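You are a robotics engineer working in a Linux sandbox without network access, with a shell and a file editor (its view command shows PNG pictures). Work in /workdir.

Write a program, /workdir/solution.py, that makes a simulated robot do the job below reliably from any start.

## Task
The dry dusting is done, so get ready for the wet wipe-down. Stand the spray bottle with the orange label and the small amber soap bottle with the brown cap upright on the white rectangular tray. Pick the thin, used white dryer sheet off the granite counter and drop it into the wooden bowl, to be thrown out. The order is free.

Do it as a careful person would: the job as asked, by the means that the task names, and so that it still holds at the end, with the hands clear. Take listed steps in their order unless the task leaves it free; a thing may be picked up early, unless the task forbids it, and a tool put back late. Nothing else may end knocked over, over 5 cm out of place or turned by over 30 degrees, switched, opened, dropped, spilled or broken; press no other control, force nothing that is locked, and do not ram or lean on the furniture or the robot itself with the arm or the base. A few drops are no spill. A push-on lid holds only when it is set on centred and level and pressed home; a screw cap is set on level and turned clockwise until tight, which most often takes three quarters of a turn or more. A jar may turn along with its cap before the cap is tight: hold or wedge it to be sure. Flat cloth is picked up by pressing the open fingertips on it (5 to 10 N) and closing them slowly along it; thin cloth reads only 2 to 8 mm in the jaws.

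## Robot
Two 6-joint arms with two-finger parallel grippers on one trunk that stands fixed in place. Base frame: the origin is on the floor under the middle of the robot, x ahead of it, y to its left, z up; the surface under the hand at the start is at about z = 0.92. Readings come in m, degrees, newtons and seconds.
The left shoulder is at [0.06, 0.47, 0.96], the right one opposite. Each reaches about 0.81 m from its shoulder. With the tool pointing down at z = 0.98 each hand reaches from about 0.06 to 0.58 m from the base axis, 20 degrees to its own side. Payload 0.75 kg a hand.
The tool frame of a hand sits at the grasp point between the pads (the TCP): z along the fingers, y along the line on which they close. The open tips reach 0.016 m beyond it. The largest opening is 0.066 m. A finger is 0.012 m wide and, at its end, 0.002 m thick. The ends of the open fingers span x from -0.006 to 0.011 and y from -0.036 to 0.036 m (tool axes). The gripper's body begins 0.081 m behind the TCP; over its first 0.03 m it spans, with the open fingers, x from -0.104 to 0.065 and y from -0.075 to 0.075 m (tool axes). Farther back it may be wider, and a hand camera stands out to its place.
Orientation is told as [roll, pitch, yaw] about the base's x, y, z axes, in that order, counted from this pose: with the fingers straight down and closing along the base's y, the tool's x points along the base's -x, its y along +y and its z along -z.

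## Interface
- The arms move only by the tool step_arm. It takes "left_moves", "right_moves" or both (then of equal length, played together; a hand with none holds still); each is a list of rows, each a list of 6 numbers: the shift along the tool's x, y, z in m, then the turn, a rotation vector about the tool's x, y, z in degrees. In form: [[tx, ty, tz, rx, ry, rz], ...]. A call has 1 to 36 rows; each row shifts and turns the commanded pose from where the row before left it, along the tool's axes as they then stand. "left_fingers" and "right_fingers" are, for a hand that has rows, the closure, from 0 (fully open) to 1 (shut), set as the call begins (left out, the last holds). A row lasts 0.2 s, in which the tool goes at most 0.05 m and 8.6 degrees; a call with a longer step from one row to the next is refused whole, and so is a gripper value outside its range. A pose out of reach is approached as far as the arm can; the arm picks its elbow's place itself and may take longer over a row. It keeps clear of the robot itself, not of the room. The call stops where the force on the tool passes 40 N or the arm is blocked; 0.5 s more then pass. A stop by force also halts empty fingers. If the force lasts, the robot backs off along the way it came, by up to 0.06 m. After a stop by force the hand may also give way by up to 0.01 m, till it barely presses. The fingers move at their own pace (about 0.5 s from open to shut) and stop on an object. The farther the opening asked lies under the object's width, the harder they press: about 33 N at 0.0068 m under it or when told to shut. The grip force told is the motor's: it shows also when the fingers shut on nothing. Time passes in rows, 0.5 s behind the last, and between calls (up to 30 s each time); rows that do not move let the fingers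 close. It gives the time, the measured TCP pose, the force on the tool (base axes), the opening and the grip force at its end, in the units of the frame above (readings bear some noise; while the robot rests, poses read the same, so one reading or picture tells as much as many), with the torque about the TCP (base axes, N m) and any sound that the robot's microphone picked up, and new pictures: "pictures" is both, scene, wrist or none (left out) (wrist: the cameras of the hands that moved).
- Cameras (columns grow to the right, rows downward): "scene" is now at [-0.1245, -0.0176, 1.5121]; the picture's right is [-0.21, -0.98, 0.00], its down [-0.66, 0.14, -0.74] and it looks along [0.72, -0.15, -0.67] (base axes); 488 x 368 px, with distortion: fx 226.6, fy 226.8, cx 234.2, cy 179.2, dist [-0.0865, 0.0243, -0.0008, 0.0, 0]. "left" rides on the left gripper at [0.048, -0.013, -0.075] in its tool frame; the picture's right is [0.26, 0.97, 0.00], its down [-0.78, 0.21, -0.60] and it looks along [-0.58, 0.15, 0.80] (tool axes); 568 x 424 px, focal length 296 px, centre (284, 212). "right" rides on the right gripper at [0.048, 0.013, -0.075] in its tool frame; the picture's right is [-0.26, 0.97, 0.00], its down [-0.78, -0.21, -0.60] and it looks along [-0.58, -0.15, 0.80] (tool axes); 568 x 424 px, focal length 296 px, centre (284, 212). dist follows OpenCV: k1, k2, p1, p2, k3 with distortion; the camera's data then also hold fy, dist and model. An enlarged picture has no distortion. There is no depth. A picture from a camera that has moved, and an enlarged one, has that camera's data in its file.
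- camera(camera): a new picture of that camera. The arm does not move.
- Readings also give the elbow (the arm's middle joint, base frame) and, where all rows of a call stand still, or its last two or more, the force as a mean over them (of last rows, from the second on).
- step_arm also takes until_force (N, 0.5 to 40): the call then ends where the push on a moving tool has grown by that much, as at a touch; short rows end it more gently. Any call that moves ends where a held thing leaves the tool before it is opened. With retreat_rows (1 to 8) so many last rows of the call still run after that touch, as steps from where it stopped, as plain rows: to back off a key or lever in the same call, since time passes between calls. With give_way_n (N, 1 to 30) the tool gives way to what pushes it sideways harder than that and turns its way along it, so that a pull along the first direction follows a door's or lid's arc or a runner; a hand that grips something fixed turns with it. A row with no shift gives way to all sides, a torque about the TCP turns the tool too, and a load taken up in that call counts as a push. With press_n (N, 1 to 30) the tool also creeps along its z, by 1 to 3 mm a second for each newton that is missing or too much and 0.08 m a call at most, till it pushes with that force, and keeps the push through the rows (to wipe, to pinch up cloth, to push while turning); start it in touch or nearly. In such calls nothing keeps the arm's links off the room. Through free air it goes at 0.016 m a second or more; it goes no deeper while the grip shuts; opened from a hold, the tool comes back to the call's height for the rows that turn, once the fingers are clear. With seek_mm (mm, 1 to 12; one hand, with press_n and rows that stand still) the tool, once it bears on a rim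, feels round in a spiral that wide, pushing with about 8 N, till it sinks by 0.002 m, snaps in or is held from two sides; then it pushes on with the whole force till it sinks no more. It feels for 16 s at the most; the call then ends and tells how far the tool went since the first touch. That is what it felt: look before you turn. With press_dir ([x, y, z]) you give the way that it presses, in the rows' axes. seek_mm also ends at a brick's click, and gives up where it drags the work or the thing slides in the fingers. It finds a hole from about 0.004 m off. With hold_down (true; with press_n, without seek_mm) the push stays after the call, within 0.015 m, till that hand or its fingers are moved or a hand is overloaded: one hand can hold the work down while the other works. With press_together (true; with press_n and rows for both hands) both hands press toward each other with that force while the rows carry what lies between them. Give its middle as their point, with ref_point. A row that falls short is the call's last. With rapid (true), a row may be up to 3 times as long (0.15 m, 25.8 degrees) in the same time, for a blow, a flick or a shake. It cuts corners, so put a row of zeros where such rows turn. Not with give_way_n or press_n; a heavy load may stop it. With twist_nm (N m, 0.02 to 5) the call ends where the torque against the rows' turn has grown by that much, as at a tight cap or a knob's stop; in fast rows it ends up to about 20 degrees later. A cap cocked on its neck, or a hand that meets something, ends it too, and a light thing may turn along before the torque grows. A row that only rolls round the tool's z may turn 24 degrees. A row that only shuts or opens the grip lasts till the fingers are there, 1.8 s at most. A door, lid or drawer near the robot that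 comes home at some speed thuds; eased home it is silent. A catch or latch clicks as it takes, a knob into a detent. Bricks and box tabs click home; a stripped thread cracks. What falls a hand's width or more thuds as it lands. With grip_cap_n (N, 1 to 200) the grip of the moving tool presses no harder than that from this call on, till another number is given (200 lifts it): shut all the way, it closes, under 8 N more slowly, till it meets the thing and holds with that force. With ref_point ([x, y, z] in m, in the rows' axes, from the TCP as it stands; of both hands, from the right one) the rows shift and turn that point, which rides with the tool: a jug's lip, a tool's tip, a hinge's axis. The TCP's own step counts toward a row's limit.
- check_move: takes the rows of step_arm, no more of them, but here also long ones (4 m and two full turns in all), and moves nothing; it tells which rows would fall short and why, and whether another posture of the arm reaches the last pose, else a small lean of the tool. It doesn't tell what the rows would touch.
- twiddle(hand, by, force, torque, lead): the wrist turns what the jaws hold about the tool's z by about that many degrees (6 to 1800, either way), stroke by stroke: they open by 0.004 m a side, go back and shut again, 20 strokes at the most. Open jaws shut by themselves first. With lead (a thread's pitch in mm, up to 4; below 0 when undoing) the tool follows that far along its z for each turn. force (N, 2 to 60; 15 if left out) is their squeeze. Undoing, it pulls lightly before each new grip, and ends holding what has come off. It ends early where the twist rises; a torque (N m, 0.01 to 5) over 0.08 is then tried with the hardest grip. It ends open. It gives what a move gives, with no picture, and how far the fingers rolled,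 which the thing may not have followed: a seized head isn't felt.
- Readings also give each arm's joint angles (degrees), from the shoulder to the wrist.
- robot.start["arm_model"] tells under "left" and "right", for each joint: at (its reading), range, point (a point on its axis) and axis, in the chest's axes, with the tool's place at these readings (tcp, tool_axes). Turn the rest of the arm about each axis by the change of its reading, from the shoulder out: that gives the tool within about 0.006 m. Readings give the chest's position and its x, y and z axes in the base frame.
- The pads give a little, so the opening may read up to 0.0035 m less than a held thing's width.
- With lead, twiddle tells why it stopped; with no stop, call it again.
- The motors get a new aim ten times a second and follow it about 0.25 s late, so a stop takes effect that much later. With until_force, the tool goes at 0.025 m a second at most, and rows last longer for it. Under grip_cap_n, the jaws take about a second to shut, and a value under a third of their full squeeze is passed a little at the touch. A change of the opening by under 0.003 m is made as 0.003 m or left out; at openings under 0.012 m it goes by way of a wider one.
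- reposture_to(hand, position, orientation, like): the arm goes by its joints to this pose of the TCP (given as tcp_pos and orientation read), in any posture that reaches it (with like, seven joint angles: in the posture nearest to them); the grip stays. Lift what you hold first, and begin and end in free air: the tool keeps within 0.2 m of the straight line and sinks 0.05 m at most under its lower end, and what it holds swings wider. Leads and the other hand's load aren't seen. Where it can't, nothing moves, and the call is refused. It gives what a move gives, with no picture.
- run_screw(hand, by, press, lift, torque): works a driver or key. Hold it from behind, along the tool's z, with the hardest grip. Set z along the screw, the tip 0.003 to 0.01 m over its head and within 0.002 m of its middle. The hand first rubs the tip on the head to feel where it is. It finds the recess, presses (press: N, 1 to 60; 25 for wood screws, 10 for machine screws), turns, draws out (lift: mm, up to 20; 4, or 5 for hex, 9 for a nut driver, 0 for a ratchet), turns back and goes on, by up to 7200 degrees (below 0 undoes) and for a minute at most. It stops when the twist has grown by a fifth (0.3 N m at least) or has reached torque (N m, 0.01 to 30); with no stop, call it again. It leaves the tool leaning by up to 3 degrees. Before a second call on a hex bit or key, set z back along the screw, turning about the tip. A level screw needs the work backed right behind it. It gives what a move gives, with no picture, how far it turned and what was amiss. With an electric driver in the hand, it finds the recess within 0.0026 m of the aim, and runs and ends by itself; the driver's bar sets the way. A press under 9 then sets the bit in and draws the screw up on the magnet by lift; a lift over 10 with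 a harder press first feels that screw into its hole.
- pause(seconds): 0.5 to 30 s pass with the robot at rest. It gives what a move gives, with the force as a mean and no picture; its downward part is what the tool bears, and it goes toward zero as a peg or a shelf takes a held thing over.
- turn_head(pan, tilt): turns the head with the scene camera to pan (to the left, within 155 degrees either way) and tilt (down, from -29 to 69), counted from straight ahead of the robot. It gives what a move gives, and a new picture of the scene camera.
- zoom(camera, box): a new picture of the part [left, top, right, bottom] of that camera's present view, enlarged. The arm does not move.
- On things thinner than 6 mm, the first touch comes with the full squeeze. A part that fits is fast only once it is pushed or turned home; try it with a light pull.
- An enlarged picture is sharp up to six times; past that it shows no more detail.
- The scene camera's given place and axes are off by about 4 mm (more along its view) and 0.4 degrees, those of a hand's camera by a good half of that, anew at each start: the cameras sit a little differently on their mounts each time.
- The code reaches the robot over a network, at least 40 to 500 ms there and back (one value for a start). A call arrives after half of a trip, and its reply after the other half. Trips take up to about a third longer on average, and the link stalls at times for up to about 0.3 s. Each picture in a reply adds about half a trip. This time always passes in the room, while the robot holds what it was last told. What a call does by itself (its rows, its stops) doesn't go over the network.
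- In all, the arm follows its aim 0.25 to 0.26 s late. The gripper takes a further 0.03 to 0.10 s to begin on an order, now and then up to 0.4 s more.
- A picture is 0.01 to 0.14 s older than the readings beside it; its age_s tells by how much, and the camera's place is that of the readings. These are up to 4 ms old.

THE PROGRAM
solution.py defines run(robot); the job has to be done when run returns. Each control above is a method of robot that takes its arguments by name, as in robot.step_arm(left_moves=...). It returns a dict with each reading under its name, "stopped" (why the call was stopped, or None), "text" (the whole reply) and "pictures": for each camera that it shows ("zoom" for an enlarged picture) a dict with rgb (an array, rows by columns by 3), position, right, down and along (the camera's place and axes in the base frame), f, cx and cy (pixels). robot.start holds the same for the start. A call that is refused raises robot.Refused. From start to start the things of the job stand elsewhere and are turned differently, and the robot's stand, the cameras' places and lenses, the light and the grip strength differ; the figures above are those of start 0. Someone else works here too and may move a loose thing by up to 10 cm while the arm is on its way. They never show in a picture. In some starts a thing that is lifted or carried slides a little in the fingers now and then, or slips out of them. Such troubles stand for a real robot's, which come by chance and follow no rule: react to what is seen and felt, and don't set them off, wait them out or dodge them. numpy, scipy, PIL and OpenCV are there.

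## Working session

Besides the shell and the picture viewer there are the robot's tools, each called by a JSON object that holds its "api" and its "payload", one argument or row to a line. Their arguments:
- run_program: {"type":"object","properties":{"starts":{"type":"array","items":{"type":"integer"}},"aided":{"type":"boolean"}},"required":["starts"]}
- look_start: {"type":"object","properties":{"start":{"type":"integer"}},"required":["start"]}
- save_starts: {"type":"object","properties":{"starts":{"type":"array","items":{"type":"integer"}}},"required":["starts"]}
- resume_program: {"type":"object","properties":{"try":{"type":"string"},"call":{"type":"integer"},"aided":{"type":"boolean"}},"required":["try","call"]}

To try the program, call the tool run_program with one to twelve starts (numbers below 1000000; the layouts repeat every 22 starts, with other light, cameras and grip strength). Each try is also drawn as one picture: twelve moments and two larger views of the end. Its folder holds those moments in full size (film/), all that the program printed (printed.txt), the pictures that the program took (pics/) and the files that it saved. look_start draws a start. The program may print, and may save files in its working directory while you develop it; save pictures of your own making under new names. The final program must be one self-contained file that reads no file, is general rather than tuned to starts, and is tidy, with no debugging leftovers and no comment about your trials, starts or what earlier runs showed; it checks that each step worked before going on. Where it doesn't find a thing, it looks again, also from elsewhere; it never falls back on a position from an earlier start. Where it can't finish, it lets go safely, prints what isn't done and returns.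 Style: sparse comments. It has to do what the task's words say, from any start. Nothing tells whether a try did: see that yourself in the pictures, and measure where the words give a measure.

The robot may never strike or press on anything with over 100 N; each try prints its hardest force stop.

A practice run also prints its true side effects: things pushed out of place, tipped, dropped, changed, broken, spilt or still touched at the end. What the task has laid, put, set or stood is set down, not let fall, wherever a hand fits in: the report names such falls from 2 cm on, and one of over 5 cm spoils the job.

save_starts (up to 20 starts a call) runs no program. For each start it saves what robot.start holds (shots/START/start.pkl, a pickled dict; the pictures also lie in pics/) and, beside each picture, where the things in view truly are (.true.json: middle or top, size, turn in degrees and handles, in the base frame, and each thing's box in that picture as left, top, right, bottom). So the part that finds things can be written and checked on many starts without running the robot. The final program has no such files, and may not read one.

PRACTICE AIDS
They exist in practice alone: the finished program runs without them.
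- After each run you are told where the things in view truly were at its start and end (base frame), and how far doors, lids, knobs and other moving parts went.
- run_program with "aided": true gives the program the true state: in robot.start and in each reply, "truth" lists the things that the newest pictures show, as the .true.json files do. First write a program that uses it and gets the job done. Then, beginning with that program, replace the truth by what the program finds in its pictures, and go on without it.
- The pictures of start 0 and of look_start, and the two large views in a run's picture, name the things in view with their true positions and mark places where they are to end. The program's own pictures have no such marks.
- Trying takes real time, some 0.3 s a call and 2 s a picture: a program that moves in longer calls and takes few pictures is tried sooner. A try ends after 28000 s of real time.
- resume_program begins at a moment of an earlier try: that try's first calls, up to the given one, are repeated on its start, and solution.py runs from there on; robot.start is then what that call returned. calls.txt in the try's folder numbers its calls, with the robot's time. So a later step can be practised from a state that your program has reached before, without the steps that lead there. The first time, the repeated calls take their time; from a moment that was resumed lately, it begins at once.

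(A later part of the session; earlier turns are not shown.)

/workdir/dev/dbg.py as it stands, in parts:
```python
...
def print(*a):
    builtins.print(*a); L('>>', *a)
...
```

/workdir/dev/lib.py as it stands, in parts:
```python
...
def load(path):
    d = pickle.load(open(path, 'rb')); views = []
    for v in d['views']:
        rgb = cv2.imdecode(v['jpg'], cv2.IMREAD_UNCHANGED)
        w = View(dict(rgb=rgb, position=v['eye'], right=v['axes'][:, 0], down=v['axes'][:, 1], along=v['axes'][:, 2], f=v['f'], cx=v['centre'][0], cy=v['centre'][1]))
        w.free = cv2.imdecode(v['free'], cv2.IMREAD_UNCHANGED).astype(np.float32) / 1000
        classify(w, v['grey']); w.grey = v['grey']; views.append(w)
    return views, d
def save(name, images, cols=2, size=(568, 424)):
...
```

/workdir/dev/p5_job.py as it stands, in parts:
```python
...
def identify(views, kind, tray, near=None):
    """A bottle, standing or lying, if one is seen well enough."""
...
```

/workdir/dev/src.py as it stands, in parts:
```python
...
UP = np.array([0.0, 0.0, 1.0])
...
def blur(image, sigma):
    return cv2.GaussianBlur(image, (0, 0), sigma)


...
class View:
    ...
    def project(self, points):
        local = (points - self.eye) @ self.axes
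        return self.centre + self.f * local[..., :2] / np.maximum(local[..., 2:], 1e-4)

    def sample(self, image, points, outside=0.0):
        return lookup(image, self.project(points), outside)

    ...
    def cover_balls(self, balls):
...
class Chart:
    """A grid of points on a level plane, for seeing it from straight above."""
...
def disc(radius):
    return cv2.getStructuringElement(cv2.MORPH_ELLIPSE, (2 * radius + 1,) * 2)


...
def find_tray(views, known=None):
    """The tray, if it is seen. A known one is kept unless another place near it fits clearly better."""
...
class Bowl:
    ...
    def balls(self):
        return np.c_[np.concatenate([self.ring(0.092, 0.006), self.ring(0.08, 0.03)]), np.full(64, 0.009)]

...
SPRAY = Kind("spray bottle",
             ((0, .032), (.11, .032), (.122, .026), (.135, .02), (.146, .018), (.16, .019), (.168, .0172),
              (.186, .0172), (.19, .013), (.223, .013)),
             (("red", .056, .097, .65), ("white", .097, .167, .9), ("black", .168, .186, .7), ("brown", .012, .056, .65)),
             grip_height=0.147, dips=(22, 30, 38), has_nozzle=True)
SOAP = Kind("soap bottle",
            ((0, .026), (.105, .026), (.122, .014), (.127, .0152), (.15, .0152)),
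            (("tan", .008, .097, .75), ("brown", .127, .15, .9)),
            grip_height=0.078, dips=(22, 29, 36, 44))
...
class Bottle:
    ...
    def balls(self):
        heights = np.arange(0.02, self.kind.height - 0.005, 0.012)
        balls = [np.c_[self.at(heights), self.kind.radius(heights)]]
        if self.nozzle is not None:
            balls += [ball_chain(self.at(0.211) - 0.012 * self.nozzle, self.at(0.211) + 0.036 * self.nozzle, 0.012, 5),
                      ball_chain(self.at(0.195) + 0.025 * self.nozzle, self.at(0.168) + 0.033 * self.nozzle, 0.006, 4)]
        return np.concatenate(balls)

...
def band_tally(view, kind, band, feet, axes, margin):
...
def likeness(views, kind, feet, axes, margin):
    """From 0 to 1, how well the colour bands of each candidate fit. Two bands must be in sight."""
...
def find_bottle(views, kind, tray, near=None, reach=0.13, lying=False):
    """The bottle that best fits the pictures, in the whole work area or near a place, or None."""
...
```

{"api": "run_program", "payload": {
  "starts": [23,24,25,26,27,28]
}}

```text
start 23: the program ran to its end; ended at 243 s after 161 calls; force stops 0; side effects: none; picture: runs/007_start23/film.png
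truly, at the start (base frame, m): surface spray bottle middle [0.34, 0.03, 1.011], turned 180.0 degrees; decor riser top [0.42, -0.1, 0.959], turned 0.0 degrees; soap bottle middle [0.418, 0.035, 0.99], turned -12.0 degrees; used dryer sheet middle [0.371, 0.196, 0.925], its own corners [[0.339, 0.082, 0.933], [0.43, 0.099, 0.92], [0.392, 0.277, 0.955], [0.411, 0.268, 0.932]], 62% lying open; wooden bowl middle [0.366, 0.463, 0.946], turned -112.0 degrees; surface spray head middle [0.346, 0.03, 1.039], turned 180.0 degrees; flip lid middle [0.418, 0.035, 1.067], turned to -0.0 degrees (shut 0.0, open 150.0); countertop bin middle [0.565, -0.405, 0.995], turned 0.0 degrees; window spray head middle [0.59, 0.467, 1.061], turned 4.0 degrees; decor riser middle [0.42, -0.1, 0.94], turned 0.0 degrees; window spray bottle middle [0.598, 0.468, 1.032], turned 4.0 degrees
truly, at the end (base frame, m): surface spray bottle middle [0.366, -0.101, 1.051], turned -178.0 degrees; decor riser top [0.42, -0.1, 0.959], turned 0.0 degrees; soap bottle middle [0.49, -0.078, 1.03], turned -21.0 degrees; used dryer sheet middle [0.372, 0.464, 0.937], its own corners [[0.355, 0.384, 0.953], [0.428, 0.405, 0.963], [0.377, 0.51, 0.962], [0.396, 0.52, 0.943]], 41% lying open; wooden bowl middle [0.366, 0.463, 0.946], turned -112.0 degrees; window spray nozzle middle [0.546, 0.464, 1.166], turned to -0.0 degrees (shut -90.0, open 0.0); window spray trigger middle [0.561, 0.465, 1.137], turned to -0.0 degrees (shut 0.0, open 17.0); window spray head middle [0.59, 0.467, 1.061], turned 4.0 degrees; surface spray head middle [0.372, -0.1, 1.079], turned -178.0 degrees; surface spray nozzle middle [0.407, -0.099, 1.171], turned to -0.0 degrees (shut -90.0, open 0.0); surface spray trigger middle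 [0.395, -0.1, 1.143], turned to -0.0 degrees (shut 0.0, open 17.0); countertop bin middle [0.565, -0.405, 0.995], turned 0.0 degrees; window spray bottle middle [0.598, 0.468, 1.032], turned 4.0 degrees; degreaser spray trigger middle [0.669, 0.437, 1.139], turned to -0.0 degrees (shut 0.0, open 17.0); degreaser spray head middle [0.674, 0.458, 1.058], turned 76.0 degrees
truly, parts that move: flip lid turns from 0 (shut) to 150 (open) degrees: -0 at the start, -0 to -0 on the way, -0 at the end; window spray nozzle turns from -90 (shut) to 0 (open) degrees: -0 at the start, -0 to -0 on the way, -0 at the end; window spray trigger turns from 0 (shut) to 17 (open) degrees: -0 at the start, -0 to -0 on the way, -0 at the end; degreaser spray trigger turns from 0 (shut) to 17 (open) degrees: -0 at the start, -0 to -0 on the way, -0 at the end; degreaser spray nozzle turns from -90 (shut) to 0 (open) degrees: -90 at the start, -90 to -90 on the way, -90 at the end; surface spray nozzle turns from -90 (shut) to 0 (open) degrees: -0 at the start, -0 to -0 on the way, -0 at the end; surface spray trigger turns from 0 (shut) to 17 (open) degrees: -0 at the start, -0 to -0 on the way, -0 at the end; box flap turns from 0 (shut) to 170 (open) degrees: -0 at the start, -0 to -0 on the way, -0 at the end
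the left hand takes the spray bottle
the left hand takes the soap bottle
the left hand takes the dryer sheet
done: both bottles stand on the tray and the dryer sheet is in the bowl

start 24: the program ran to its end; ended at 177 s after 119 calls; force stops 0; side effects: none; picture: runs/007_start24/film.png
truly, at the start (base frame, m): surface spray bottle middle [0.34, -0.17, 1.011], turned 180.0 degrees; decor riser top [0.42, -0.3, 0.959], turned 0.0 degrees; soap bottle middle [0.557, -0.078, 0.99], turned -72.0 degrees; used dryer sheet middle [0.371, -0.004, 0.925], its own corners [[0.339, -0.118, 0.933], [0.43, -0.101, 0.92], [0.392, 0.077, 0.955], [0.411, 0.068, 0.932]], 62% lying open; wooden bowl middle [0.37, 0.35, 0.946], turned -123.0 degrees; surface spray head middle [0.346, -0.17, 1.039], turned 180.0 degrees; surface spray nozzle middle [0.381, -0.17, 1.131], turned to -0.0 degrees (shut -90.0, open 0.0); decor riser middle [0.42, -0.3, 0.94], turned 0.0 degrees; flip lid middle [0.557, -0.078, 1.067], turned to -0.0 degrees (shut 0.0, open 150.0); cap middle [0.557, -0.078, 1.055], turned -72.0 degrees; window spray trigger middle [0.561, 0.265, 1.137], turned to -0.0 degrees (shut 0.0, open 17.0); window spray head middle [0.59, 0.267, 1.061], turned 4.0 degrees; window spray bottle middle [0.598, 0.268, 1.032], turned 4.0 degrees; degreaser spray head middle [0.674, 0.258, 1.058], turned 76.0 degrees; cleaning caddy middle [0.671, 0.207, 1.002], turned -6.0 degrees; box flap middle [0.706, 0.178, 1.056], turned to -0.0 degrees (shut 0.0, open 170.0)
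truly, at the end (base frame, m): surface spray bottle middle [0.48, -0.302, 1.051], turned 157.0 degrees; decor riser top [0.42, -0.3, 0.959], turned 0.0 degrees; soap bottle middle [0.369, -0.301, 1.03], turned -79.0 degrees; used dryer sheet middle [0.376, 0.351, 0.939], its own corners [[0.338, 0.278, 0.949], [0.403, 0.294, 0.93], [0.382, 0.398, 0.971], [0.41, 0.391, 0.958]], 39% lying open; wooden bowl middle [0.37, 0.35, 0.946], turned -123.0 degrees; flip lid middle [0.368, -0.301, 1.107], turned to -0.0 degrees (shut 0.0, open 150.0); cap middle [0.369, -0.301, 1.095], turned -79.0 degrees; surface spray head middle [0.485, -0.305, 1.079], turned 157.0 degrees; surface spray nozzle middle [0.517, -0.318, 1.171], turned to -0.0 degrees (shut -90.0, open 0.0); surface spray trigger middle [0.506, -0.313, 1.143], turned to -0.0 degrees (shut 0.0, open 17.0); window spray nozzle middle [0.546, 0.264, 1.166], turned to -0.0 degrees (shut -90.0, open 0.0); window spray trigger middle [0.561, 0.265, 1.137], turned to -0.0 degrees (shut 0.0, open 17.0); decor riser middle [0.42, -0.3, 0.94], turned 0.0 degrees; window spray head middle [0.59, 0.267, 1.061], turned 4.0 degrees; countertop bin middle [0.565, -0.605, 0.995], turned 0.0 degrees
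truly, parts that move: surface spray nozzle turns from -90 (shut) to 0 (open) degrees: -0 at the start, -0 to -0 on the way, -0 at the end; flip lid turns from 0 (shut) to 150 (open) degrees: -0 at the start, -0 to -0 on the way, -0 at the end; window spray trigger turns from 0 (shut) to 17 (open) degrees: -0 at the start, -0 to -0 on the way, -0 at the end; box flap turns from 0 (shut) to 170 (open) degrees: -0 at the start, -0 to -0 on the way, -0 at the end; window spray nozzle turns from -90 (shut) to 0 (open) degrees: -0 at the start, -0 to -0 on the way, -0 at the end; surface spray trigger turns from 0 (shut) to 17 (open) degrees: -0 at the start, -0 to -0 on the way, -0 at the end; degreaser spray trigger turns from 0 (shut) to 17 (open) degrees: -0 at the start, -0 to -0 on the way, -0 at the end
the right hand takes the spray bottle
the right hand takes the soap bottle
the left hand takes the dryer sheet
done: both bottles stand on the tray and the dryer sheet is in the bowl

start 25: the program ran to its end; ended at 161 s after 140 calls; force stops 0; side effects: none; picture: runs/007_start25/film.png
truly, at the start (base frame, m): surface spray bottle middle [0.34, 0.08, 1.011], turned 180.0 degrees; decor riser top [0.42, -0.05, 0.959], turned 0.0 degrees; soap bottle middle [0.483, 0.194, 0.99], turned 31.0 degrees; used dryer sheet middle [0.371, 0.246, 0.925], its own corners [[0.339, 0.132, 0.933], [0.43, 0.149, 0.92], [0.392, 0.327, 0.955], [0.411, 0.318, 0.932]], 62% lying open; wooden bowl middle [0.305, 0.476, 0.946], turned 86.0 degrees; surface spray head middle [0.346, 0.08, 1.039], turned 180.0 degrees; flip lid middle [0.483, 0.194, 1.067], turned to -0.0 degrees (shut 0.0, open 150.0); cap middle [0.483, 0.194, 1.055], turned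 31.0 degrees; countertop bin middle [0.565, -0.355, 0.995], turned 0.0 degrees; window spray head middle [0.59, 0.517, 1.061], turned 4.0 degrees; window spray bottle middle [0.598, 0.518, 1.032], turned 4.0 degrees; decor riser middle [0.42, -0.05, 0.94], turned 0.0 degrees; microfibre rag middle [0.664, 0.267, 0.927], its own corners [[0.737, 0.299, 0.933], [0.722, 0.324, 0.928], [0.729, 0.324, 0.923], [0.728, 0.311, 0.935]], 26% lying open; degreaser spray head middle [0.674, 0.508, 1.058], turned 76.0 degrees; box flap middle [0.706, 0.428, 1.056], turned to -0.0 degrees (shut 0.0, open 170.0); cleaning caddy middle [0.671, 0.457, 1.002], turned -6.0 degrees
truly, at the end (base frame, m): surface spray bottle middle [0.471, -0.052, 1.051], turned 172.0 degrees; decor riser top [0.42, -0.05, 0.959], turned 0.0 degrees; soap bottle middle [0.358, -0.039, 1.03], turned 21.0 degrees; used dryer sheet middle [0.306, 0.468, 0.939], its own corners [[0.306, 0.389, 0.967], [0.378, 0.428, 0.969], [0.304, 0.52, 0.961], [0.321, 0.519, 0.948]], 39% lying open; wooden bowl middle [0.305, 0.476, 0.946], turned 86.0 degrees; window spray nozzle middle [0.546, 0.514, 1.166], turned to -0.0 degrees (shut -90.0, open 0.0); window spray trigger middle [0.561, 0.515, 1.137], turned to -0.0 degrees (shut 0.0, open 17.0); window spray head middle [0.59, 0.517, 1.061], turned 4.0 degrees; degreaser spray nozzle middle [0.666, 0.475, 1.166], turned to -90.0 degrees (shut -90.0, open 0.0); countertop bin middle [0.565, -0.355, 0.995], turned 0.0 degrees; degreaser spray trigger middle [0.669, 0.487, 1.139], turned to -0.0 degrees (shut 0.0, open 17.0); window spray bottle middle [0.598, 0.518, 1.032], turned 4.0 degrees; degreaser spray head middle [0.674, 0.508, 1.058], turned 76.0 degrees
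truly, parts that move: flip lid turns from 0 (shut) to 150 (open) degrees: -0 at the start, -0 to -0 on the way, -0 at the end; box flap turns from 0 (shut) to 170 (open) degrees: -0 at the start, -0 to -0 on the way, -0 at the end; window spray trigger turns from 0 (shut) to 17 (open) degrees: -0 at the start, -0 to -0 on the way, -0 at the end; degreaser spray trigger turns from 0 (shut) to 17 (open) degrees: -0 at the start, -0 to -0 on the way, -0 at the end; window spray nozzle turns from -90 (shut) to 0 (open) degrees: -0 at the start, -0 to -0 on the way, -0 at the end; degreaser spray nozzle turns from -90 (shut) to 0 (open) degrees: -90 at the start, -90 to -90 on the way, -90 at the end; surface spray nozzle turns from -90 (shut) to 0 (open) degrees: -0 at the start, -0 to -0 on the way, -0 at the end; surface spray trigger turns from 0 (shut) to 17 (open) degrees: -0 at the start, -0 to -0 on the way, -0 at the end
the right hand takes the spray bottle
the left hand takes the soap bottle
the left hand takes the dryer sheet
done: both bottles stand on the tray and the dryer sheet is in the bowl

start 26: the program ran to its end; ended at 314 s after 246 calls; force stops 0; side effects: none; picture: runs/007_start26/film.png
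truly, at the start (base frame, m): surface spray bottle middle [0.39, -0.02, 1.011], turned 180.0 degrees; decor riser top [0.47, -0.15, 0.959], turned 0.0 degrees; soap bottle middle [0.608, 0.024, 0.99], turned 55.0 degrees; used dryer sheet middle [0.421, 0.146, 0.925], its own corners [[0.389, 0.032, 0.933], [0.48, 0.049, 0.92], [0.442, 0.227, 0.955], [0.461, 0.218, 0.932]], 62% lying open; wooden bowl middle [0.416, 0.484, 0.946], turned 25.0 degrees; surface spray head middle [0.396, -0.02, 1.039], turned 180.0 degrees; countertop bin middle [0.615, -0.455, 0.995], turned 0.0 degrees; flip lid middle [0.608, 0.024, 1.067], turned to -0.0 degrees (shut 0.0, open 150.0); cap middle [0.608, 0.024, 1.055], turned 55.0 degrees; decor riser middle [0.47, -0.15, 0.94], turned 0.0 degrees
truly, at the end (base frame, m): surface spray bottle middle [0.531, -0.145, 1.051], turned 159.0 degrees; decor riser top [0.47, -0.15, 0.959], turned 0.0 degrees; soap bottle middle [0.417, -0.154, 1.03], turned 52.0 degrees; used dryer sheet middle [0.421, 0.146, 0.925], its own corners [[0.389, 0.032, 0.933], [0.48, 0.049, 0.92], [0.442, 0.227, 0.955], [0.461, 0.218, 0.932]], 62% lying open; wooden bowl middle [0.416, 0.484, 0.946], turned 25.0 degrees; flip lid middle [0.417, -0.154, 1.107], turned to -0.0 degrees (shut 0.0, open 150.0); cap middle [0.417, -0.154, 1.095], turned 52.0 degrees; window spray trigger middle [0.611, 0.415, 1.137], turned to -0.0 degrees (shut 0.0, open 17.0); window spray head middle [0.64, 0.417, 1.061], turned 4.0 degrees; surface spray head middle [0.537, -0.147, 1.079], turned 159.0 degrees; surface spray nozzle middle [0.57, -0.16, 1.171], turned to -0.0 degrees (shut -90.0, open 0.0); surface spray trigger middle [0.558, -0.155, 1.143], turned to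 -0.0 degrees (shut 0.0, open 17.0)
truly, parts that move: flip lid turns from 0 (shut) to 150 (open) degrees: -0 at the start, -0 to -0 on the way, -0 at the end; window spray trigger turns from 0 (shut) to 17 (open) degrees: -0 at the start, -0 to -0 on the way, -0 at the end; window spray nozzle turns from -90 (shut) to 0 (open) degrees: -0 at the start, -0 to -0 on the way, -0 at the end; surface spray nozzle turns from -90 (shut) to 0 (open) degrees: -0 at the start, -0 to -0 on the way, -0 at the end; surface spray trigger turns from 0 (shut) to 17 (open) degrees: -0 at the start, -0 to -0 on the way, -0 at the end; box flap turns from 0 (shut) to 170 (open) degrees: -0 at the start, -0 to -0 on the way, -0 at the end; degreaser spray trigger turns from 0 (shut) to 17 (open) degrees: -0 at the start, -0 to -0 on the way, -0 at the end; refill spray trigger turns from 0 (shut) to 17 (open) degrees: -0 at the start, -0 to -0 on the way, -0 at the end
the right hand takes the spray bottle
the left hand takes the soap bottle
the left hand takes the dryer sheet
the dryer sheet is not in the fingers
the left hand takes the dryer sheet
the dryer sheet is not in the fingers
the left hand takes the dryer sheet
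the dryer sheet is not in the fingers
the left hand takes the dryer sheet
the dryer sheet is not in the fingers
the left hand takes the dryer sheet
the dryer sheet is not in the fingers
not done: the dryer sheet is not seen in the bowl

start 27: the program ran to its end; ended at 152 s after 126 calls; force stops 0; side effects: none; picture: runs/007_start27/film.png
truly, at the start (base frame, m): surface spray bottle middle [0.39, 0.03, 1.011], turned 180.0 degrees; decor riser top [0.47, -0.1, 0.959], turned 0.0 degrees; soap bottle middle [0.579, 0.21, 0.99], turned 109.0 degrees; used dryer sheet middle [0.421, 0.196, 0.925], its own corners [[0.389, 0.082, 0.933], [0.48, 0.099, 0.92], [0.442, 0.277, 0.955], [0.461, 0.268, 0.932]], 62% lying open; wooden bowl middle [0.393, 0.432, 0.946], turned -18.0 degrees; surface spray head middle [0.396, 0.03, 1.039], turned 180.0 degrees; surface spray trigger middle [0.418, 0.03, 1.103], turned to -0.0 degrees (shut 0.0, open 17.0); flip lid middle [0.579, 0.21, 1.067], turned to -0.0 degrees (shut 0.0, open 150.0); cap middle [0.579, 0.21, 1.055], turned 108.0 degrees; countertop bin middle [0.615, -0.405, 0.995], turned 0.0 degrees; decor riser middle [0.47, -0.1, 0.94], turned 0.0 degrees
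truly, at the end (base frame, m): surface spray bottle middle [0.525, -0.101, 1.051], turned 164.0 degrees; decor riser top [0.47, -0.1, 0.959], turned 0.0 degrees; soap bottle middle [0.419, -0.098, 1.03], turned 67.0 degrees; used dryer sheet middle [0.398, 0.429, 0.937], its own corners [[0.379, 0.351, 0.956], [0.456, 0.371, 0.964], [0.409, 0.483, 0.964], [0.428, 0.476, 0.947]], 39% lying open; wooden bowl middle [0.393, 0.432, 0.946], turned -18.0 degrees; window spray nozzle middle [0.596, 0.464, 1.166], turned to -0.0 degrees (shut -90.0, open 0.0); window spray trigger middle [0.611, 0.465, 1.137], turned to -0.0 degrees (shut 0.0, open 17.0); window spray head middle [0.64, 0.467, 1.061], turned 4.0 degrees; flip lid middle [0.42, -0.098, 1.107], turned to -0.0 degrees (shut 0.0, open 150.0); cap middle [0.419, -0.098, 1.095], turned 67.0 degrees
truly, parts that move: surface spray trigger turns from 0 (shut) to 17 (open) degrees: -0 at the start, -0 to -0 on the way, -0 at the end; flip lid turns from 0 (shut) to 150 (open) degrees: -0 at the start, -0 to -0 on the way, -0 at the end; window spray nozzle turns from -90 (shut) to 0 (open) degrees: -0 at the start, -0 to -0 on the way, -0 at the end; window spray trigger turns from 0 (shut) to 17 (open) degrees: -0 at the start, -0 to -0 on the way, -0 at the end; surface spray nozzle turns from -90 (shut) to 0 (open) degrees: -0 at the start, -0 to -0 on the way, -0 at the end; degreaser spray trigger turns from 0 (shut) to 17 (open) degrees: -0 at the start, -0 to -0 on the way, -0 at the end; box flap turns from 0 (shut) to 170 (open) degrees: -0 at the start, -0 to -0 on the way, -0 at the end; degreaser spray nozzle turns from -90 (shut) to 0 (open) degrees: -90 at the start, -90 to -90 on the way, -90 at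 the end
the right hand takes the spray bottle
the left hand takes the soap bottle
the left hand takes the dryer sheet
done: both bottles stand on the tray and the dryer sheet is in the bowl

start 28: the program ran to its end; ended at 140 s after 124 calls; force stops 0; side effects: none; picture: runs/007_start28/film.png
truly, at the start (base frame, m): surface spray bottle middle [0.44, -0.17, 1.011], turned 180.0 degrees; decor riser top [0.52, -0.3, 0.959], turned 0.0 degrees; soap bottle middle [0.648, -0.088, 0.99], turned 7.0 degrees; used dryer sheet middle [0.471, -0.004, 0.925], its own corners [[0.439, -0.118, 0.933], [0.53, -0.101, 0.92], [0.492, 0.077, 0.955], [0.511, 0.068, 0.932]], 62% lying open; wooden bowl middle [0.5, 0.298, 0.946], turned -179.0 degrees; surface spray head middle [0.446, -0.17, 1.039], turned 180.0 degrees; surface spray nozzle middle [0.481, -0.17, 1.131], turned to -0.0 degrees (shut -90.0, open 0.0); decor riser middle [0.52, -0.3, 0.94], turned 0.0 degrees; flip lid middle [0.648, -0.088, 1.067], turned to -0.0 degrees (shut 0.0, open 150.0); cap middle [0.648, -0.088, 1.055], turned 7.0 degrees; window spray nozzle middle [0.646, 0.264, 1.166], turned to -0.0 degrees (shut -90.0, open 0.0); window spray trigger middle [0.661, 0.265, 1.137], turned to -0.0 degrees (shut 0.0, open 17.0); window spray head middle [0.69, 0.267, 1.061], turned 4.0 degrees
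truly, at the end (base frame, m): surface spray bottle middle [0.578, -0.301, 1.051], turned 161.0 degrees; soap bottle middle [0.472, -0.301, 1.03], turned -1.0 degrees; used dryer sheet middle [0.507, 0.298, 0.944], its own corners [[0.452, 0.237, 0.942], [0.523, 0.216, 0.959], [0.544, 0.345, 0.962], [0.553, 0.328, 0.935]], 38% lying open; wooden bowl middle [0.5, 0.298, 0.946], turned -179.0 degrees; flip lid middle [0.472, -0.301, 1.107], turned to -0.0 degrees (shut 0.0, open 150.0); cap middle [0.472, -0.301, 1.095], turned -1.0 degrees; surface spray head middle [0.583, -0.303, 1.079], turned 161.0 degrees; surface spray trigger middle [0.604, -0.311, 1.143], turned to -0.0 degrees (shut 0.0, open 17.0); surface spray nozzle middle [0.616, -0.315, 1.171], turned to -0.0 degrees (shut -90.0, open 0.0); decor riser middle [0.52, -0.3, 0.94], turned 0.0 degrees; window spray nozzle middle [0.646, 0.264, 1.166], turned to -0.0 degrees (shut -90.0, open 0.0)
truly, parts that move: surface spray nozzle turns from -90 (shut) to 0 (open) degrees: -0 at the start, -0 to -0 on the way, -0 at the end; flip lid turns from 0 (shut) to 150 (open) degrees: -0 at the start, -0 to -0 on the way, -0 at the end; window spray nozzle turns from -90 (shut) to 0 (open) degrees: -0 at the start, -0 to -0 on the way, -0 at the end; window spray trigger turns from 0 (shut) to 17 (open) degrees: -0 at the start, -0 to -0 on the way, -0 at the end; surface spray trigger turns from 0 (shut) to 17 (open) degrees: -0 at the start, -0 to -0 on the way, -0 at the end; box flap turns from 0 (shut) to 170 (open) degrees: -0 at the start, -0 to -0 on the way, -0 at the end; degreaser spray trigger turns from 0 (shut) to 17 (open) degrees: -0 at the start, -0 to -0 on the way, -0 at the end
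the right hand takes the spray bottle
the right hand takes the soap bottle
the left hand takes the dryer sheet
done: both bottles stand on the tray and the dryer sheet is in the bowl
```

```bash
cd /workdir; grep -n -A22 "PINCH (" runs/007_start26/log.txt | cut -c1-220 | head -26; echo; grep -A14 "takes the dryer" runs/007_start25/log.txt | grep step | cut -c1-220; echo;  grep -v "step\|  hand" runs/007_start23/log.txt | cut -c1-250
```

```text
113:[109 109s] PINCH ('left', 0.57, array([0.5311, 0.1082, 0.937 ]), 'z', array([ 0.08, -0.37, -0.93]), 'y', array([0.98, 0.22, 0.  ]))
114-[109 109s] >> the left hand takes the dryer sheet
115-[110 117s]   step left 17 {} [0.5253, 0.1405, 1.0117] F [-23.0, 13.9, -8.8] w 0.0658 0.2  
116-[112 117s]   hand left off [-1.8 -5.6  3.6] twist [-1.9 -3.2  1.4] true [0.5235 0.1349 1.0153]
117-[112 117s]   find_sheet (array([0.5301, 0.1203, 0.92  ]), 0.03636, 0.0)
118-[113 120s]   step left 9 {} [0.535, 0.1123, 0.9529] F [3.6, -2.6, 5.8] w 0.0658 0.1  
119-[114 122s]   step left 10 {'press_n': 7} [0.5342, 0.113, 0.9356] F [0.1, 2.1, 7.5] w 0.066 0.7  
120-[115 130s]   step left 12 {'grip_cap_n': 7, 'press_n': 7, 'left_fingers': 1.0} [0.5322, 0.1109, 0.9353] F [-1.8, 2.6, 11.2] w 0.0 12.1  
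121-[116 131s]   step left 2 {'grip_cap_n': 200, 'left_fingers': 1.0} [0.5321, 0.1109, 0.9353] F [0.0, 1.4, 11.3] w 0.0 12.1  
122-[117 134s]   step left 12 {} [0.5035, 0.1328, 1.0429] F [0.3, 0.4, -8.4] w 0.0 11.9  
123-[118 134s]   hand left off [-1.8 -6.8  3.5] twist [-1.7 -3.2  1.5] true [0.5017 0.126  1.0464]
124-[118 134s] >> the dryer sheet is not in the fingers
125-[119 136s]   step left 3 {'left_fingers': 0.0} [0.5033, 0.1331, 1.0437] F [-6.5, 4.2, -4.3] w 0.066 0.1  
126-[120 141s]   step left 17 {} [0.2413, 0.4578, 1.2577] F [2.7, -0.6, -7.3] w 0.066 0.0  
127-[128 141s]   hand left off [ 2.3 -0.4  6.6] twist [-3.  -2.8  2.2] true [0.2436 0.4574 1.2643]
128-[128 141s]   hand right off [-1.1  4.3  5.2] twist [ 1.8 -5.2  0.4] true [ 0.2453 -0.4379  1.2603]
129-[128 141s]   find_bowl Bowl(middle=array([0.417, 0.48 , 0.972]), score=1.0)
130-[128 141s]   find_sheet (array([0.5316, 0.1201, 0.92  ]), 0.037314, 0.0)
131-[128 141s] LOOK {'elsewhere': False} tray Tray(middle=array([ 0.482 , -0.1505,  0.959 ]), yaw=np.float64(-0.002), score=0.7973694773924898) bowl Bowl(middle=array([0.417, 0.48 , 0.972]), score=1.0) sheet (array([0.53
132-     spray bottle foot [ 0.5305 -0.1465  0.959 ] axis [0. 0. 1.] noz [ 0.9  -0.44  0.  ] s 0.81
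133-     soap bottle foot [ 0.4155 -0.154   0.959 ] axis [0. 0. 1.] noz None s 1.11
134-[128 141s] PLAN None
135:[128 141s] PINCH ('left', 0.56, array([0.5316, 0.1081, 0.937 ]), 'z', array([ 0.08, -0.37, -0.93]), 'y', array([0.98, 0.22, 0.  ]))
136-[128 141s] >> the left hand takes the dryer sheet
137-[129 148s]   step left 18 {} [0.5259, 0.1356, 1.0186] F [-24.2, 14.6, -9.8] w 0.066 0.1  
138-[131 148s]   hand left off [-2.  -5.8  3.6] twist [-1.9 -3.2  1.4] true [0.5239 0.1298 1.0222]

[113 122s]   step left 12 {} [0.3581, 0.2532, 1.0164] F [-12.3, 10.1, -7.4] w 0.0659 0.1  
[116 125s]   step left 9 {} [0.3705, 0.2389, 0.9549] F [3.7, -2.0, 7.0] w 0.0659 0.1  
[117 126s]   step left 1 {} [0.3669, 0.2419, 0.9459] F [6.1, -5.7, 5.5] w 0.0659 0.0  
[118 128s]   step left 10 {'press_n': 7} [0.3693, 0.2421, 0.9368] F [1.0, -3.5, 12.5] w 0.0659 0.0  
[119 136s]   step left 12 {'grip_cap_n': 7, 'press_n': 7, 'left_fingers': 1.0} [0.3699, 0.2429, 0.937] F [-0.7, -1.9, 12.6] w 0.0023 7.3  
[120 137s]   step left 2 {'grip_cap_n': 200, 'left_fingers': 1.0} [0.37, 0.2429, 0.9369] F [4.5, -4.9, 16.7] w 0.002 22.9  
[121 140s]   step left 12 {} [0.3383, 0.2674, 1.0583] F [-0.4, -0.1, -9.8] w 0.002 23.5  
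[123 144s]   step left 14 {} [0.3137, 0.4729, 1.0862] F [12.7, -1.3, 7.5] w 0.002 23.1  
[126 147s]   step left 10 {} [0.3015, 0.4814, 1.0002] F [1.4, 1.1, 7.3] w 0.002 22.8  

[11 8s]   find_bowl Bowl(middle=array([0.366, 0.463, 0.972]), score=1.0)
[11 8s]   find_sheet (array([0.3629, 0.1919, 0.92  ]), 0.017856, 0.0)
[11 8s] LOOK {'elsewhere': False} tray Tray(middle=array([ 0.4203, -0.1017,  0.959 ]), yaw=np.float64(0.0), score=0.9021033644676208) bowl Bowl(middle=array([0.366, 0.463, 0.972]), score=1.0) sheet (array([0.3629, 0.1919, 0.92  ]), 0.017856, 0.0) clu
     spray bottle foot [0.3405 0.029  0.92  ] axis [0. 0. 1.] noz [ 0.99 -0.11  0.  ] s 0.85
[11 8s] PLAN ('left', 'spray bottle', 0.07, 'z', array([ 0.42, -0.66, -0.62]), 'to', array([ 0.3653, -0.1017,  0.959 ]), array([ 0.37, -0.7 , -0.62]))
[11 8s] >> the left hand takes the spray bottle
[14 20s] confirm spray bottle foot [0.3395 0.0295 0.92  ] axis [0. 0. 1.] noz [ 0.99 -0.11  0.  ] s 0.84
[21 29s] confirm spray bottle foot [0.34  0.029 0.92 ] axis [0. 0. 1.] noz [ 0.99 -0.11  0.  ] s 0.89
[28 37s] confirm spray bottle foot [0.34   0.0295 0.92  ] axis [0. 0. 1.] noz [ 0.99 -0.11  0.  ] s 0.84
[30 42s] took spray bottle foot [ 0.1157 -0.0008  0.0916] axis [-0.78 -0.   -0.62] noz [-0.39  0.78  0.49] s 0.84
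[34 46s] hold spray bottle foot [ 0.1158 -0.0013  0.0907] axis [-0.78  0.02 -0.62] noz [-0.37  0.79  0.49] s 0.75 world [0.3358 0.0323 0.9849] [ 0.045 -0.019  0.999]
[35 46s] tray changed False Tray(middle=array([ 0.4203, -0.1017,  0.959 ]), yaw=np.float64(0.0), score=0.9021033644676208)
[38 51s] hold spray bottle foot [ 0.1155 -0.0021  0.0913] axis [-0.77  0.03 -0.63] noz [-0.37  0.79  0.49] s 0.76 world [ 0.3632 -0.1015  1.0123] [-0.024  0.044  0.999]
[39 51s] tray changed False Tray(middle=array([ 0.4203, -0.1017,  0.959 ]), yaw=np.float64(0.0), score=0.9021033644676208)
[48 63s] hold spray bottle foot [ 0.1132 -0.004   0.0965] axis [-0.73  0.04 -0.68] noz [-0.4   0.79  0.47] s 0.69 world [ 0.369  -0.1111  0.9602] [-0.03   0.077  0.997]
[60 77s]   find_bowl Bowl(middle=array([0.366, 0.463, 0.972]), score=1.0)
[60 77s]   find_sheet (array([0.3618, 0.1925, 0.92  ]), 0.018189, 0.0)
[60 77s] LOOK {'elsewhere': False} tray Tray(middle=array([ 0.421 , -0.1025,  0.959 ]), yaw=np.float64(0.002), score=0.9552042160925645) bowl Bowl(middle=array([0.366, 0.463, 0.972]), score=1.0) sheet (array([0.3618, 0.1925, 0.92  ]), 0.018189, 0.0) 
     spray bottle foot [ 0.368 -0.102  0.959] axis [0. 0. 1.] noz [1.   0.06 0.  ] s 0.74
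     soap bottle foot [0.417 0.034 0.92 ] axis [0. 0. 1.] noz None s 1.02
[60 77s] PLAN ('left', 'soap bottle', 0.86, 'z', array([ 0.31, -0.88, -0.37]), 'to', array([ 0.493 , -0.0784,  0.959 ]), array([ 0.13, -0.92, -0.37]))
[60 77s] >> the left hand takes the soap bottle
[63 88s] confirm soap bottle foot [0.417 0.034 0.92 ] axis [0. 0. 1.] noz None s 1.08
[67 94s] confirm soap bottle foot [0.417  0.0335 0.92  ] axis [0. 0. 1.] noz None s 0.95
[71 100s] confirm soap bottle foot [0.4175 0.034  0.92  ] axis [0. 0. 1.] noz None s 0.74
[72 103s] took soap bottle foot [0.0737 0.0015 0.027 ] axis [-0.92 -0.   -0.38] noz None s 0.74
[76 107s] hold soap bottle foot [0.0839 0.0037 0.0316] axis [-0.91 -0.01 -0.41] noz None s 0.78 world [0.4205 0.0306 0.9824] [-0.024  0.048  0.999]
[77 107s] tray changed False Tray(middle=array([ 0.421 , -0.1025,  0.959 ]), yaw=np.float64(0.002), score=0.9552042160925645)
[80 112s] hold soap bottle foot [0.0755 0.006  0.0309] axis [-0.91 -0.03 -0.41] noz None s 0.75 world [ 0.4965 -0.0841  1.0303] [-0.045  0.053  0.998]
[81 112s] tray changed False Tray(middle=array([ 0.421 , -0.1025,  0.959 ]), yaw=np.float64(0.002), score=0.9552042160925645)
[87 122s] hold soap bottle foot [0.0849 0.0042 0.0299] axis [-0.92 -0.02 -0.39] noz None s 0.80 world [ 0.4914 -0.0799  0.9588] [-0.008  0.008  1.   ]
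[98 133s]   find_bowl Bowl(middle=array([0.366, 0.463, 0.972]), score=1.0)
[98 133s]   find_sheet (array([0.3618, 0.1925, 0.92  ]), 0.018234, 0.0)
[98 133s] LOOK {'elsewhere': False} tray Tray(middle=array([ 0.421 , -0.1017,  0.959 ]), yaw=np.float64(-0.002), score=0.881120002730458) bowl Bowl(middle=array([0.366, 0.463, 0.972]), score=1.0) sheet (array([0.3618, 0.1925, 0.92  ]), 0.018234, 0.0)
     spray bottle foot [ 0.3645 -0.1005  0.959 ] axis [0. 0. 1.] noz [1.   0.06 0.  ] s 0.80
     soap bottle foot [ 0.5045 -0.0716  0.9865] axis [-0.95 -0.3  -0.04] noz None s 0.56
[98 133s] PLAN None
[98 133s] PINCH ('left', -0.27, array([0.3618, 0.1925, 0.937 ]), 'z', array([ 0.03, -0.  , -1.  ]), 'y', array([0.05, 1.  , 0.  ]))
[98 133s] >> the left hand takes the dryer sheet
[101 144s]   find_sheet (array([0.3619, 0.1917, 0.92  ]), 0.018153, 0.0)
[110 169s]   find_bowl Bowl(middle=array([0.366, 0.462, 0.972]), score=0.875)
[125 188s]   find_bowl Bowl(middle=array([0.366, 0.461, 0.972]), score=0.874311089515686)
[125 188s]   find_sheet (array([0.3851, 0.4778, 0.92  ]), 0.012897, 1.0)
[125 188s] LOOK {'elsewhere': False} tray Tray(middle=array([ 0.4228, -0.102 ,  0.959 ]), yaw=np.float64(0.004), score=0.9493632517755032) bowl Bowl(middle=array([0.366, 0.461, 0.972]), score=0.874311089515686) sheet (array([0.3851, 0.4778, 0.92  ]),
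     spray bottle foot [ 0.3645 -0.1005  0.959 ] axis [0. 0. 1.] noz [1.   0.06 0.  ] s 0.79
     soap bottle foot [ 0.5054 -0.0778  0.9895] axis [-0.96 -0.26 -0.06] noz None s 0.63
[125 188s] PLAN None
[125 188s] PINCH None
[143 217s]   find_bowl Bowl(middle=array([0.366, 0.462, 0.972]), score=0.8597627878189087)
[143 217s]   find_sheet (array([0.3851, 0.4778, 0.92  ]), 0.012861000000000001, 1.0)
[143 217s] LOOK {'elsewhere': True} tray Tray(middle=array([ 0.4228, -0.102 ,  0.959 ]), yaw=np.float64(0.008), score=0.930062159617855) bowl Bowl(middle=array([0.366, 0.462, 0.972]), score=0.8597627878189087) sheet (array([0.3851, 0.4778, 0.92  ]), 
     spray bottle foot [ 0.365  -0.0985  0.959 ] axis [0. 0. 1.] noz [ 0.99 -0.11  0.  ] s 0.86
     soap bottle foot [ 0.5076 -0.0723  0.9835] axis [-0.96 -0.3   0.  ] noz None s 0.61
[143 217s] PLAN None
[143 217s] PINCH None
[161 243s]   find_bowl Bowl(middle=array([0.366, 0.462, 0.972]), score=0.8585491180419922)
[161 243s]   find_sheet (array([0.3851, 0.4778, 0.92  ]), 0.012915000000000001, 1.0)
[161 243s] LOOK {'elsewhere': True} tray Tray(middle=array([ 0.4225, -0.1017,  0.959 ]), yaw=np.float64(0.002), score=0.9522833091053847) bowl Bowl(middle=array([0.366, 0.462, 0.972]), score=0.8585491180419922) sheet (array([0.3851, 0.4778, 0.92  ]),
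     spray bottle foot [ 0.365  -0.0985  0.959 ] axis [0. 0. 1.] noz [ 0.99 -0.11  0.  ] s 0.85
     soap bottle foot [ 0.4905 -0.0785  0.959 ] axis [0. 0. 1.] noz None s 1.02
[161 243s] >> done: both bottles stand on the tray and the dryer sheet is in the bowl
```

```bash
cd /workdir/dev && cat > t14.py <<'EOF'
from lib import *
views, d = load('/workdir/runs/007_start26/v109_survey.pkl')
sc = views[0]; c = sc.project(np.array([0.5, 0.12, 0.93])).astype(int)
crop = lambda im: np.ascontiguousarray(im[c[1]-130:c[1]+130, c[0]-175:c[0]+175])
ims=[crop(sc.rgb), crop(sc.maps['sheet']), crop(sc.maps['glare']), views[1].rgb]
views, d = load('/workdir/runs/007_start23/v098_survey.pkl')
sc = views[0]; c = sc.project(np.array([0.45, -0.09, 1.03])).astype(int)
ims+=[crop(sc.rgb), crop(sc.maps['tan']), views[1].rgb, views[2].rgb]
save('a', ims, cols=4, size=(426,318))
EOF
python3 t14.py
```

```text
(no output)
```

View /workdir/pics/a.png

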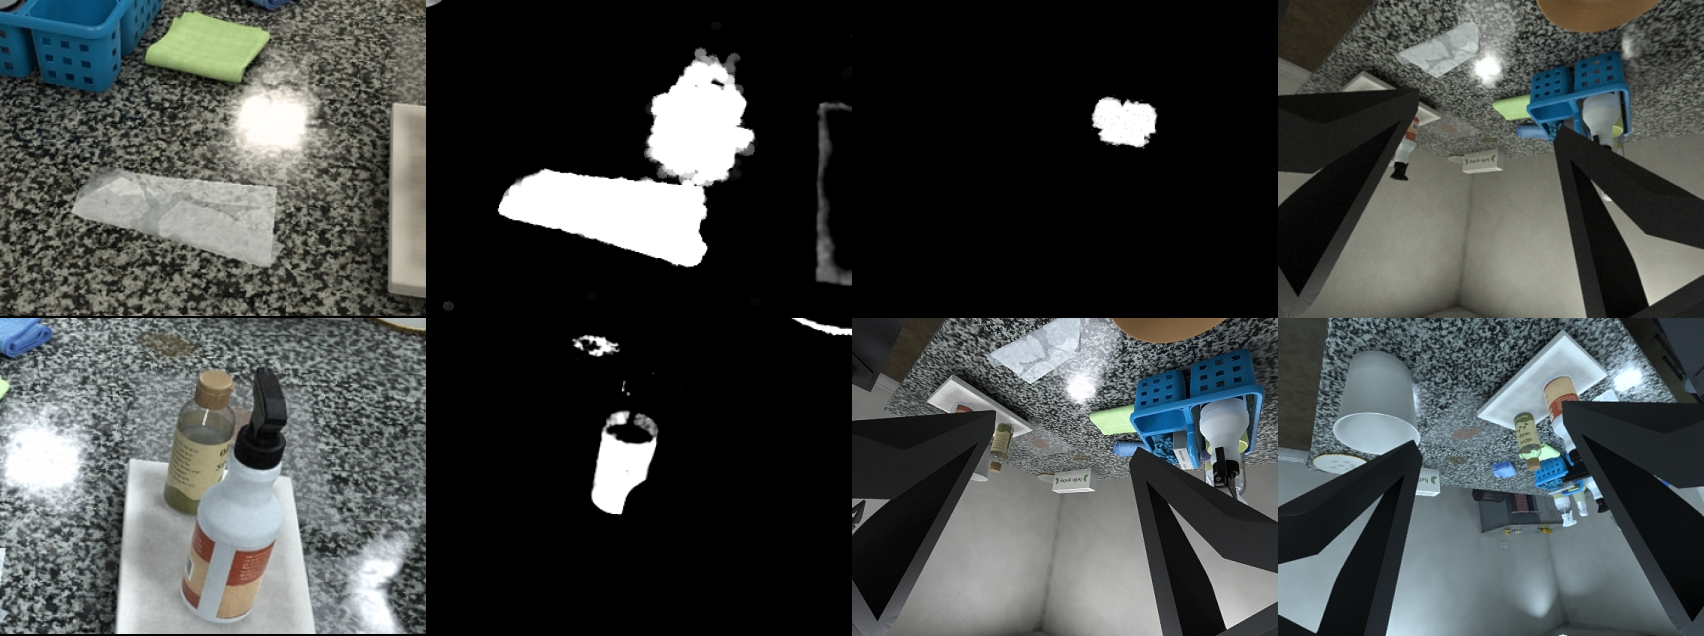

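```bash
cd /workdir/dev && cat > t13.py <<'EOF'
from lib import *
views, d = load('/workdir/runs/007_start23/v098_survey.pkl')
tray = find_tray(views[:1]); sp = identify(views, SPRAY, tray)
for v in views: v.cover_balls(sp.balls())
foot = np.array([[0.4905, -0.0785, 0.959]]); ax = UP[None]
for band in SOAP.bands: print(band[0], [band_tally(v, SOAP, band, foot, ax, 0.004).ravel().round(2) for v in views])
b = find_bottle(views, SOAP, tray); print(tray, likeness(views, SOAP, foot, ax, 0.004), b.foot, b.score)
for v in views:
    rgb = blur(v.rgb.astype(np.float32), 0.9) / v.grey; light = rgb.mean(axis=2)
    a, b = ((rgb[..., i] - rgb[..., i + 1]) / (light + 0.05) for i in (0, 1))
    for h in (0.05, 0.14):
        p = foot[0] + h * UP; print(h, np.degrees(np.arctan2(v.sample(b, p), v.sample(a, p))).round(), np.hypot(v.sample(b, p), v.sample(a, p)).round(2), v.sample(light, p).round(2))
EOF
python3 t13.py; ls /workdir/runs/007_start23 | head; head -c 600 /workdir/runs/007_start23/calls.txt
```

```text
tan [array([0.8 , 0.83, 0.03, 0.7 ]), array([0.82, 1.  , 0.2 , 0.87]), array([0.93, 1.  , 0.08, 1.  ])]
brown [array([0.96, 1.  , 0.  , 1.  ]), array([0.91, 1.  , 0.  , 1.  ]), array([0.75, 1.  , 0.  , 1.  ])]
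Tray(middle=array([ 0.3783, -0.1475,  0.959 ]), yaw=np.float64(-1.5747963267948966), score=0.5321762263774872) [1.0265] [ 0.4155 -0.5745  0.92  ] 0.21259428782440035
0.05 64.0 0.24 1.21
0.14 43.0 0.31 1.0
0.05 65.0 0.23 0.9
0.14 45.0 0.33 0.68
0.05 65.0 0.26 1.21
0.14 43.0 0.33 1.0
calls.txt
film
film.png
log.txt
pics
printed.txt
solution.py
v011_survey.pkl
v014_sight.pkl
v021_sight.pkl
1 3.5 s step_arm
2 7.0 s step_arm
3 8.5 s turn_head
4 9.0 s zoom
5 9.5 s zoom
6 10.0 s zoom
7 10.5 s zoom
8 11.0 s zoom
9 11.5 s zoom
10 12.1 s camera
11 12.6 s camera
12 20.1 s step_arm
13 20.4 s zoom
14 21.0 s camera
15 24.2 s step_arm
16 25.3 s step_arm
17 26.4 s step_arm
18 27.5 s step_arm
19 28.6 s step_arm
20 28.9 s zoom
21 29.5 s camera
22 32.9 s step_arm
23 34.2 s step_arm
24 35.3 s step_arm
25 36.3 s step_arm
26 37.4 s step_arm
27 37.8 s zoom
28 38.4 s camera
29 40.0 s step_arm
30 42.0 s step_arm
31 44.6 s step_arm
32 46.0 s step_arm
33 46.4 s zoom
34 46.9 s camera
35 47.8 s zoom
36 5
```

```bash
cd /workdir/dev && cat > t14.py <<'EOF'
from lib import *
ims=[]
for f in ['007_start26/v109','007_start23/v098','007_start24/v011','007_start27/v011']:
    views, d = load(f'/workdir/runs/{f}_survey.pkl'); sc = views[0]
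    rgb = blur(sc.rgb.astype(np.float32), 0.9) / sc.grey; light = rgb.mean(axis=2)
    grain = cv2.medianBlur(np.uint8(np.clip(255 * (cv2.dilate(light, disc(3)) - cv2.erode(light, disc(3))), 0, 255)), 15)
    ch = Chart((0.2,-0.5),(0.8,0.6),0.003)
    top = lambda im: np.ascontiguousarray(sc.sample(im, ch.points)[::-1, ::-1])
    ims += [top(sc.rgb), top(sc.maps['sheet']), top(grain.astype(np.float32))/160, top(sc.maps['tray'])]
save('a', ims, cols=4, size=(380,210))
EOF
python3 t14.py
```

```text
(no output)
```

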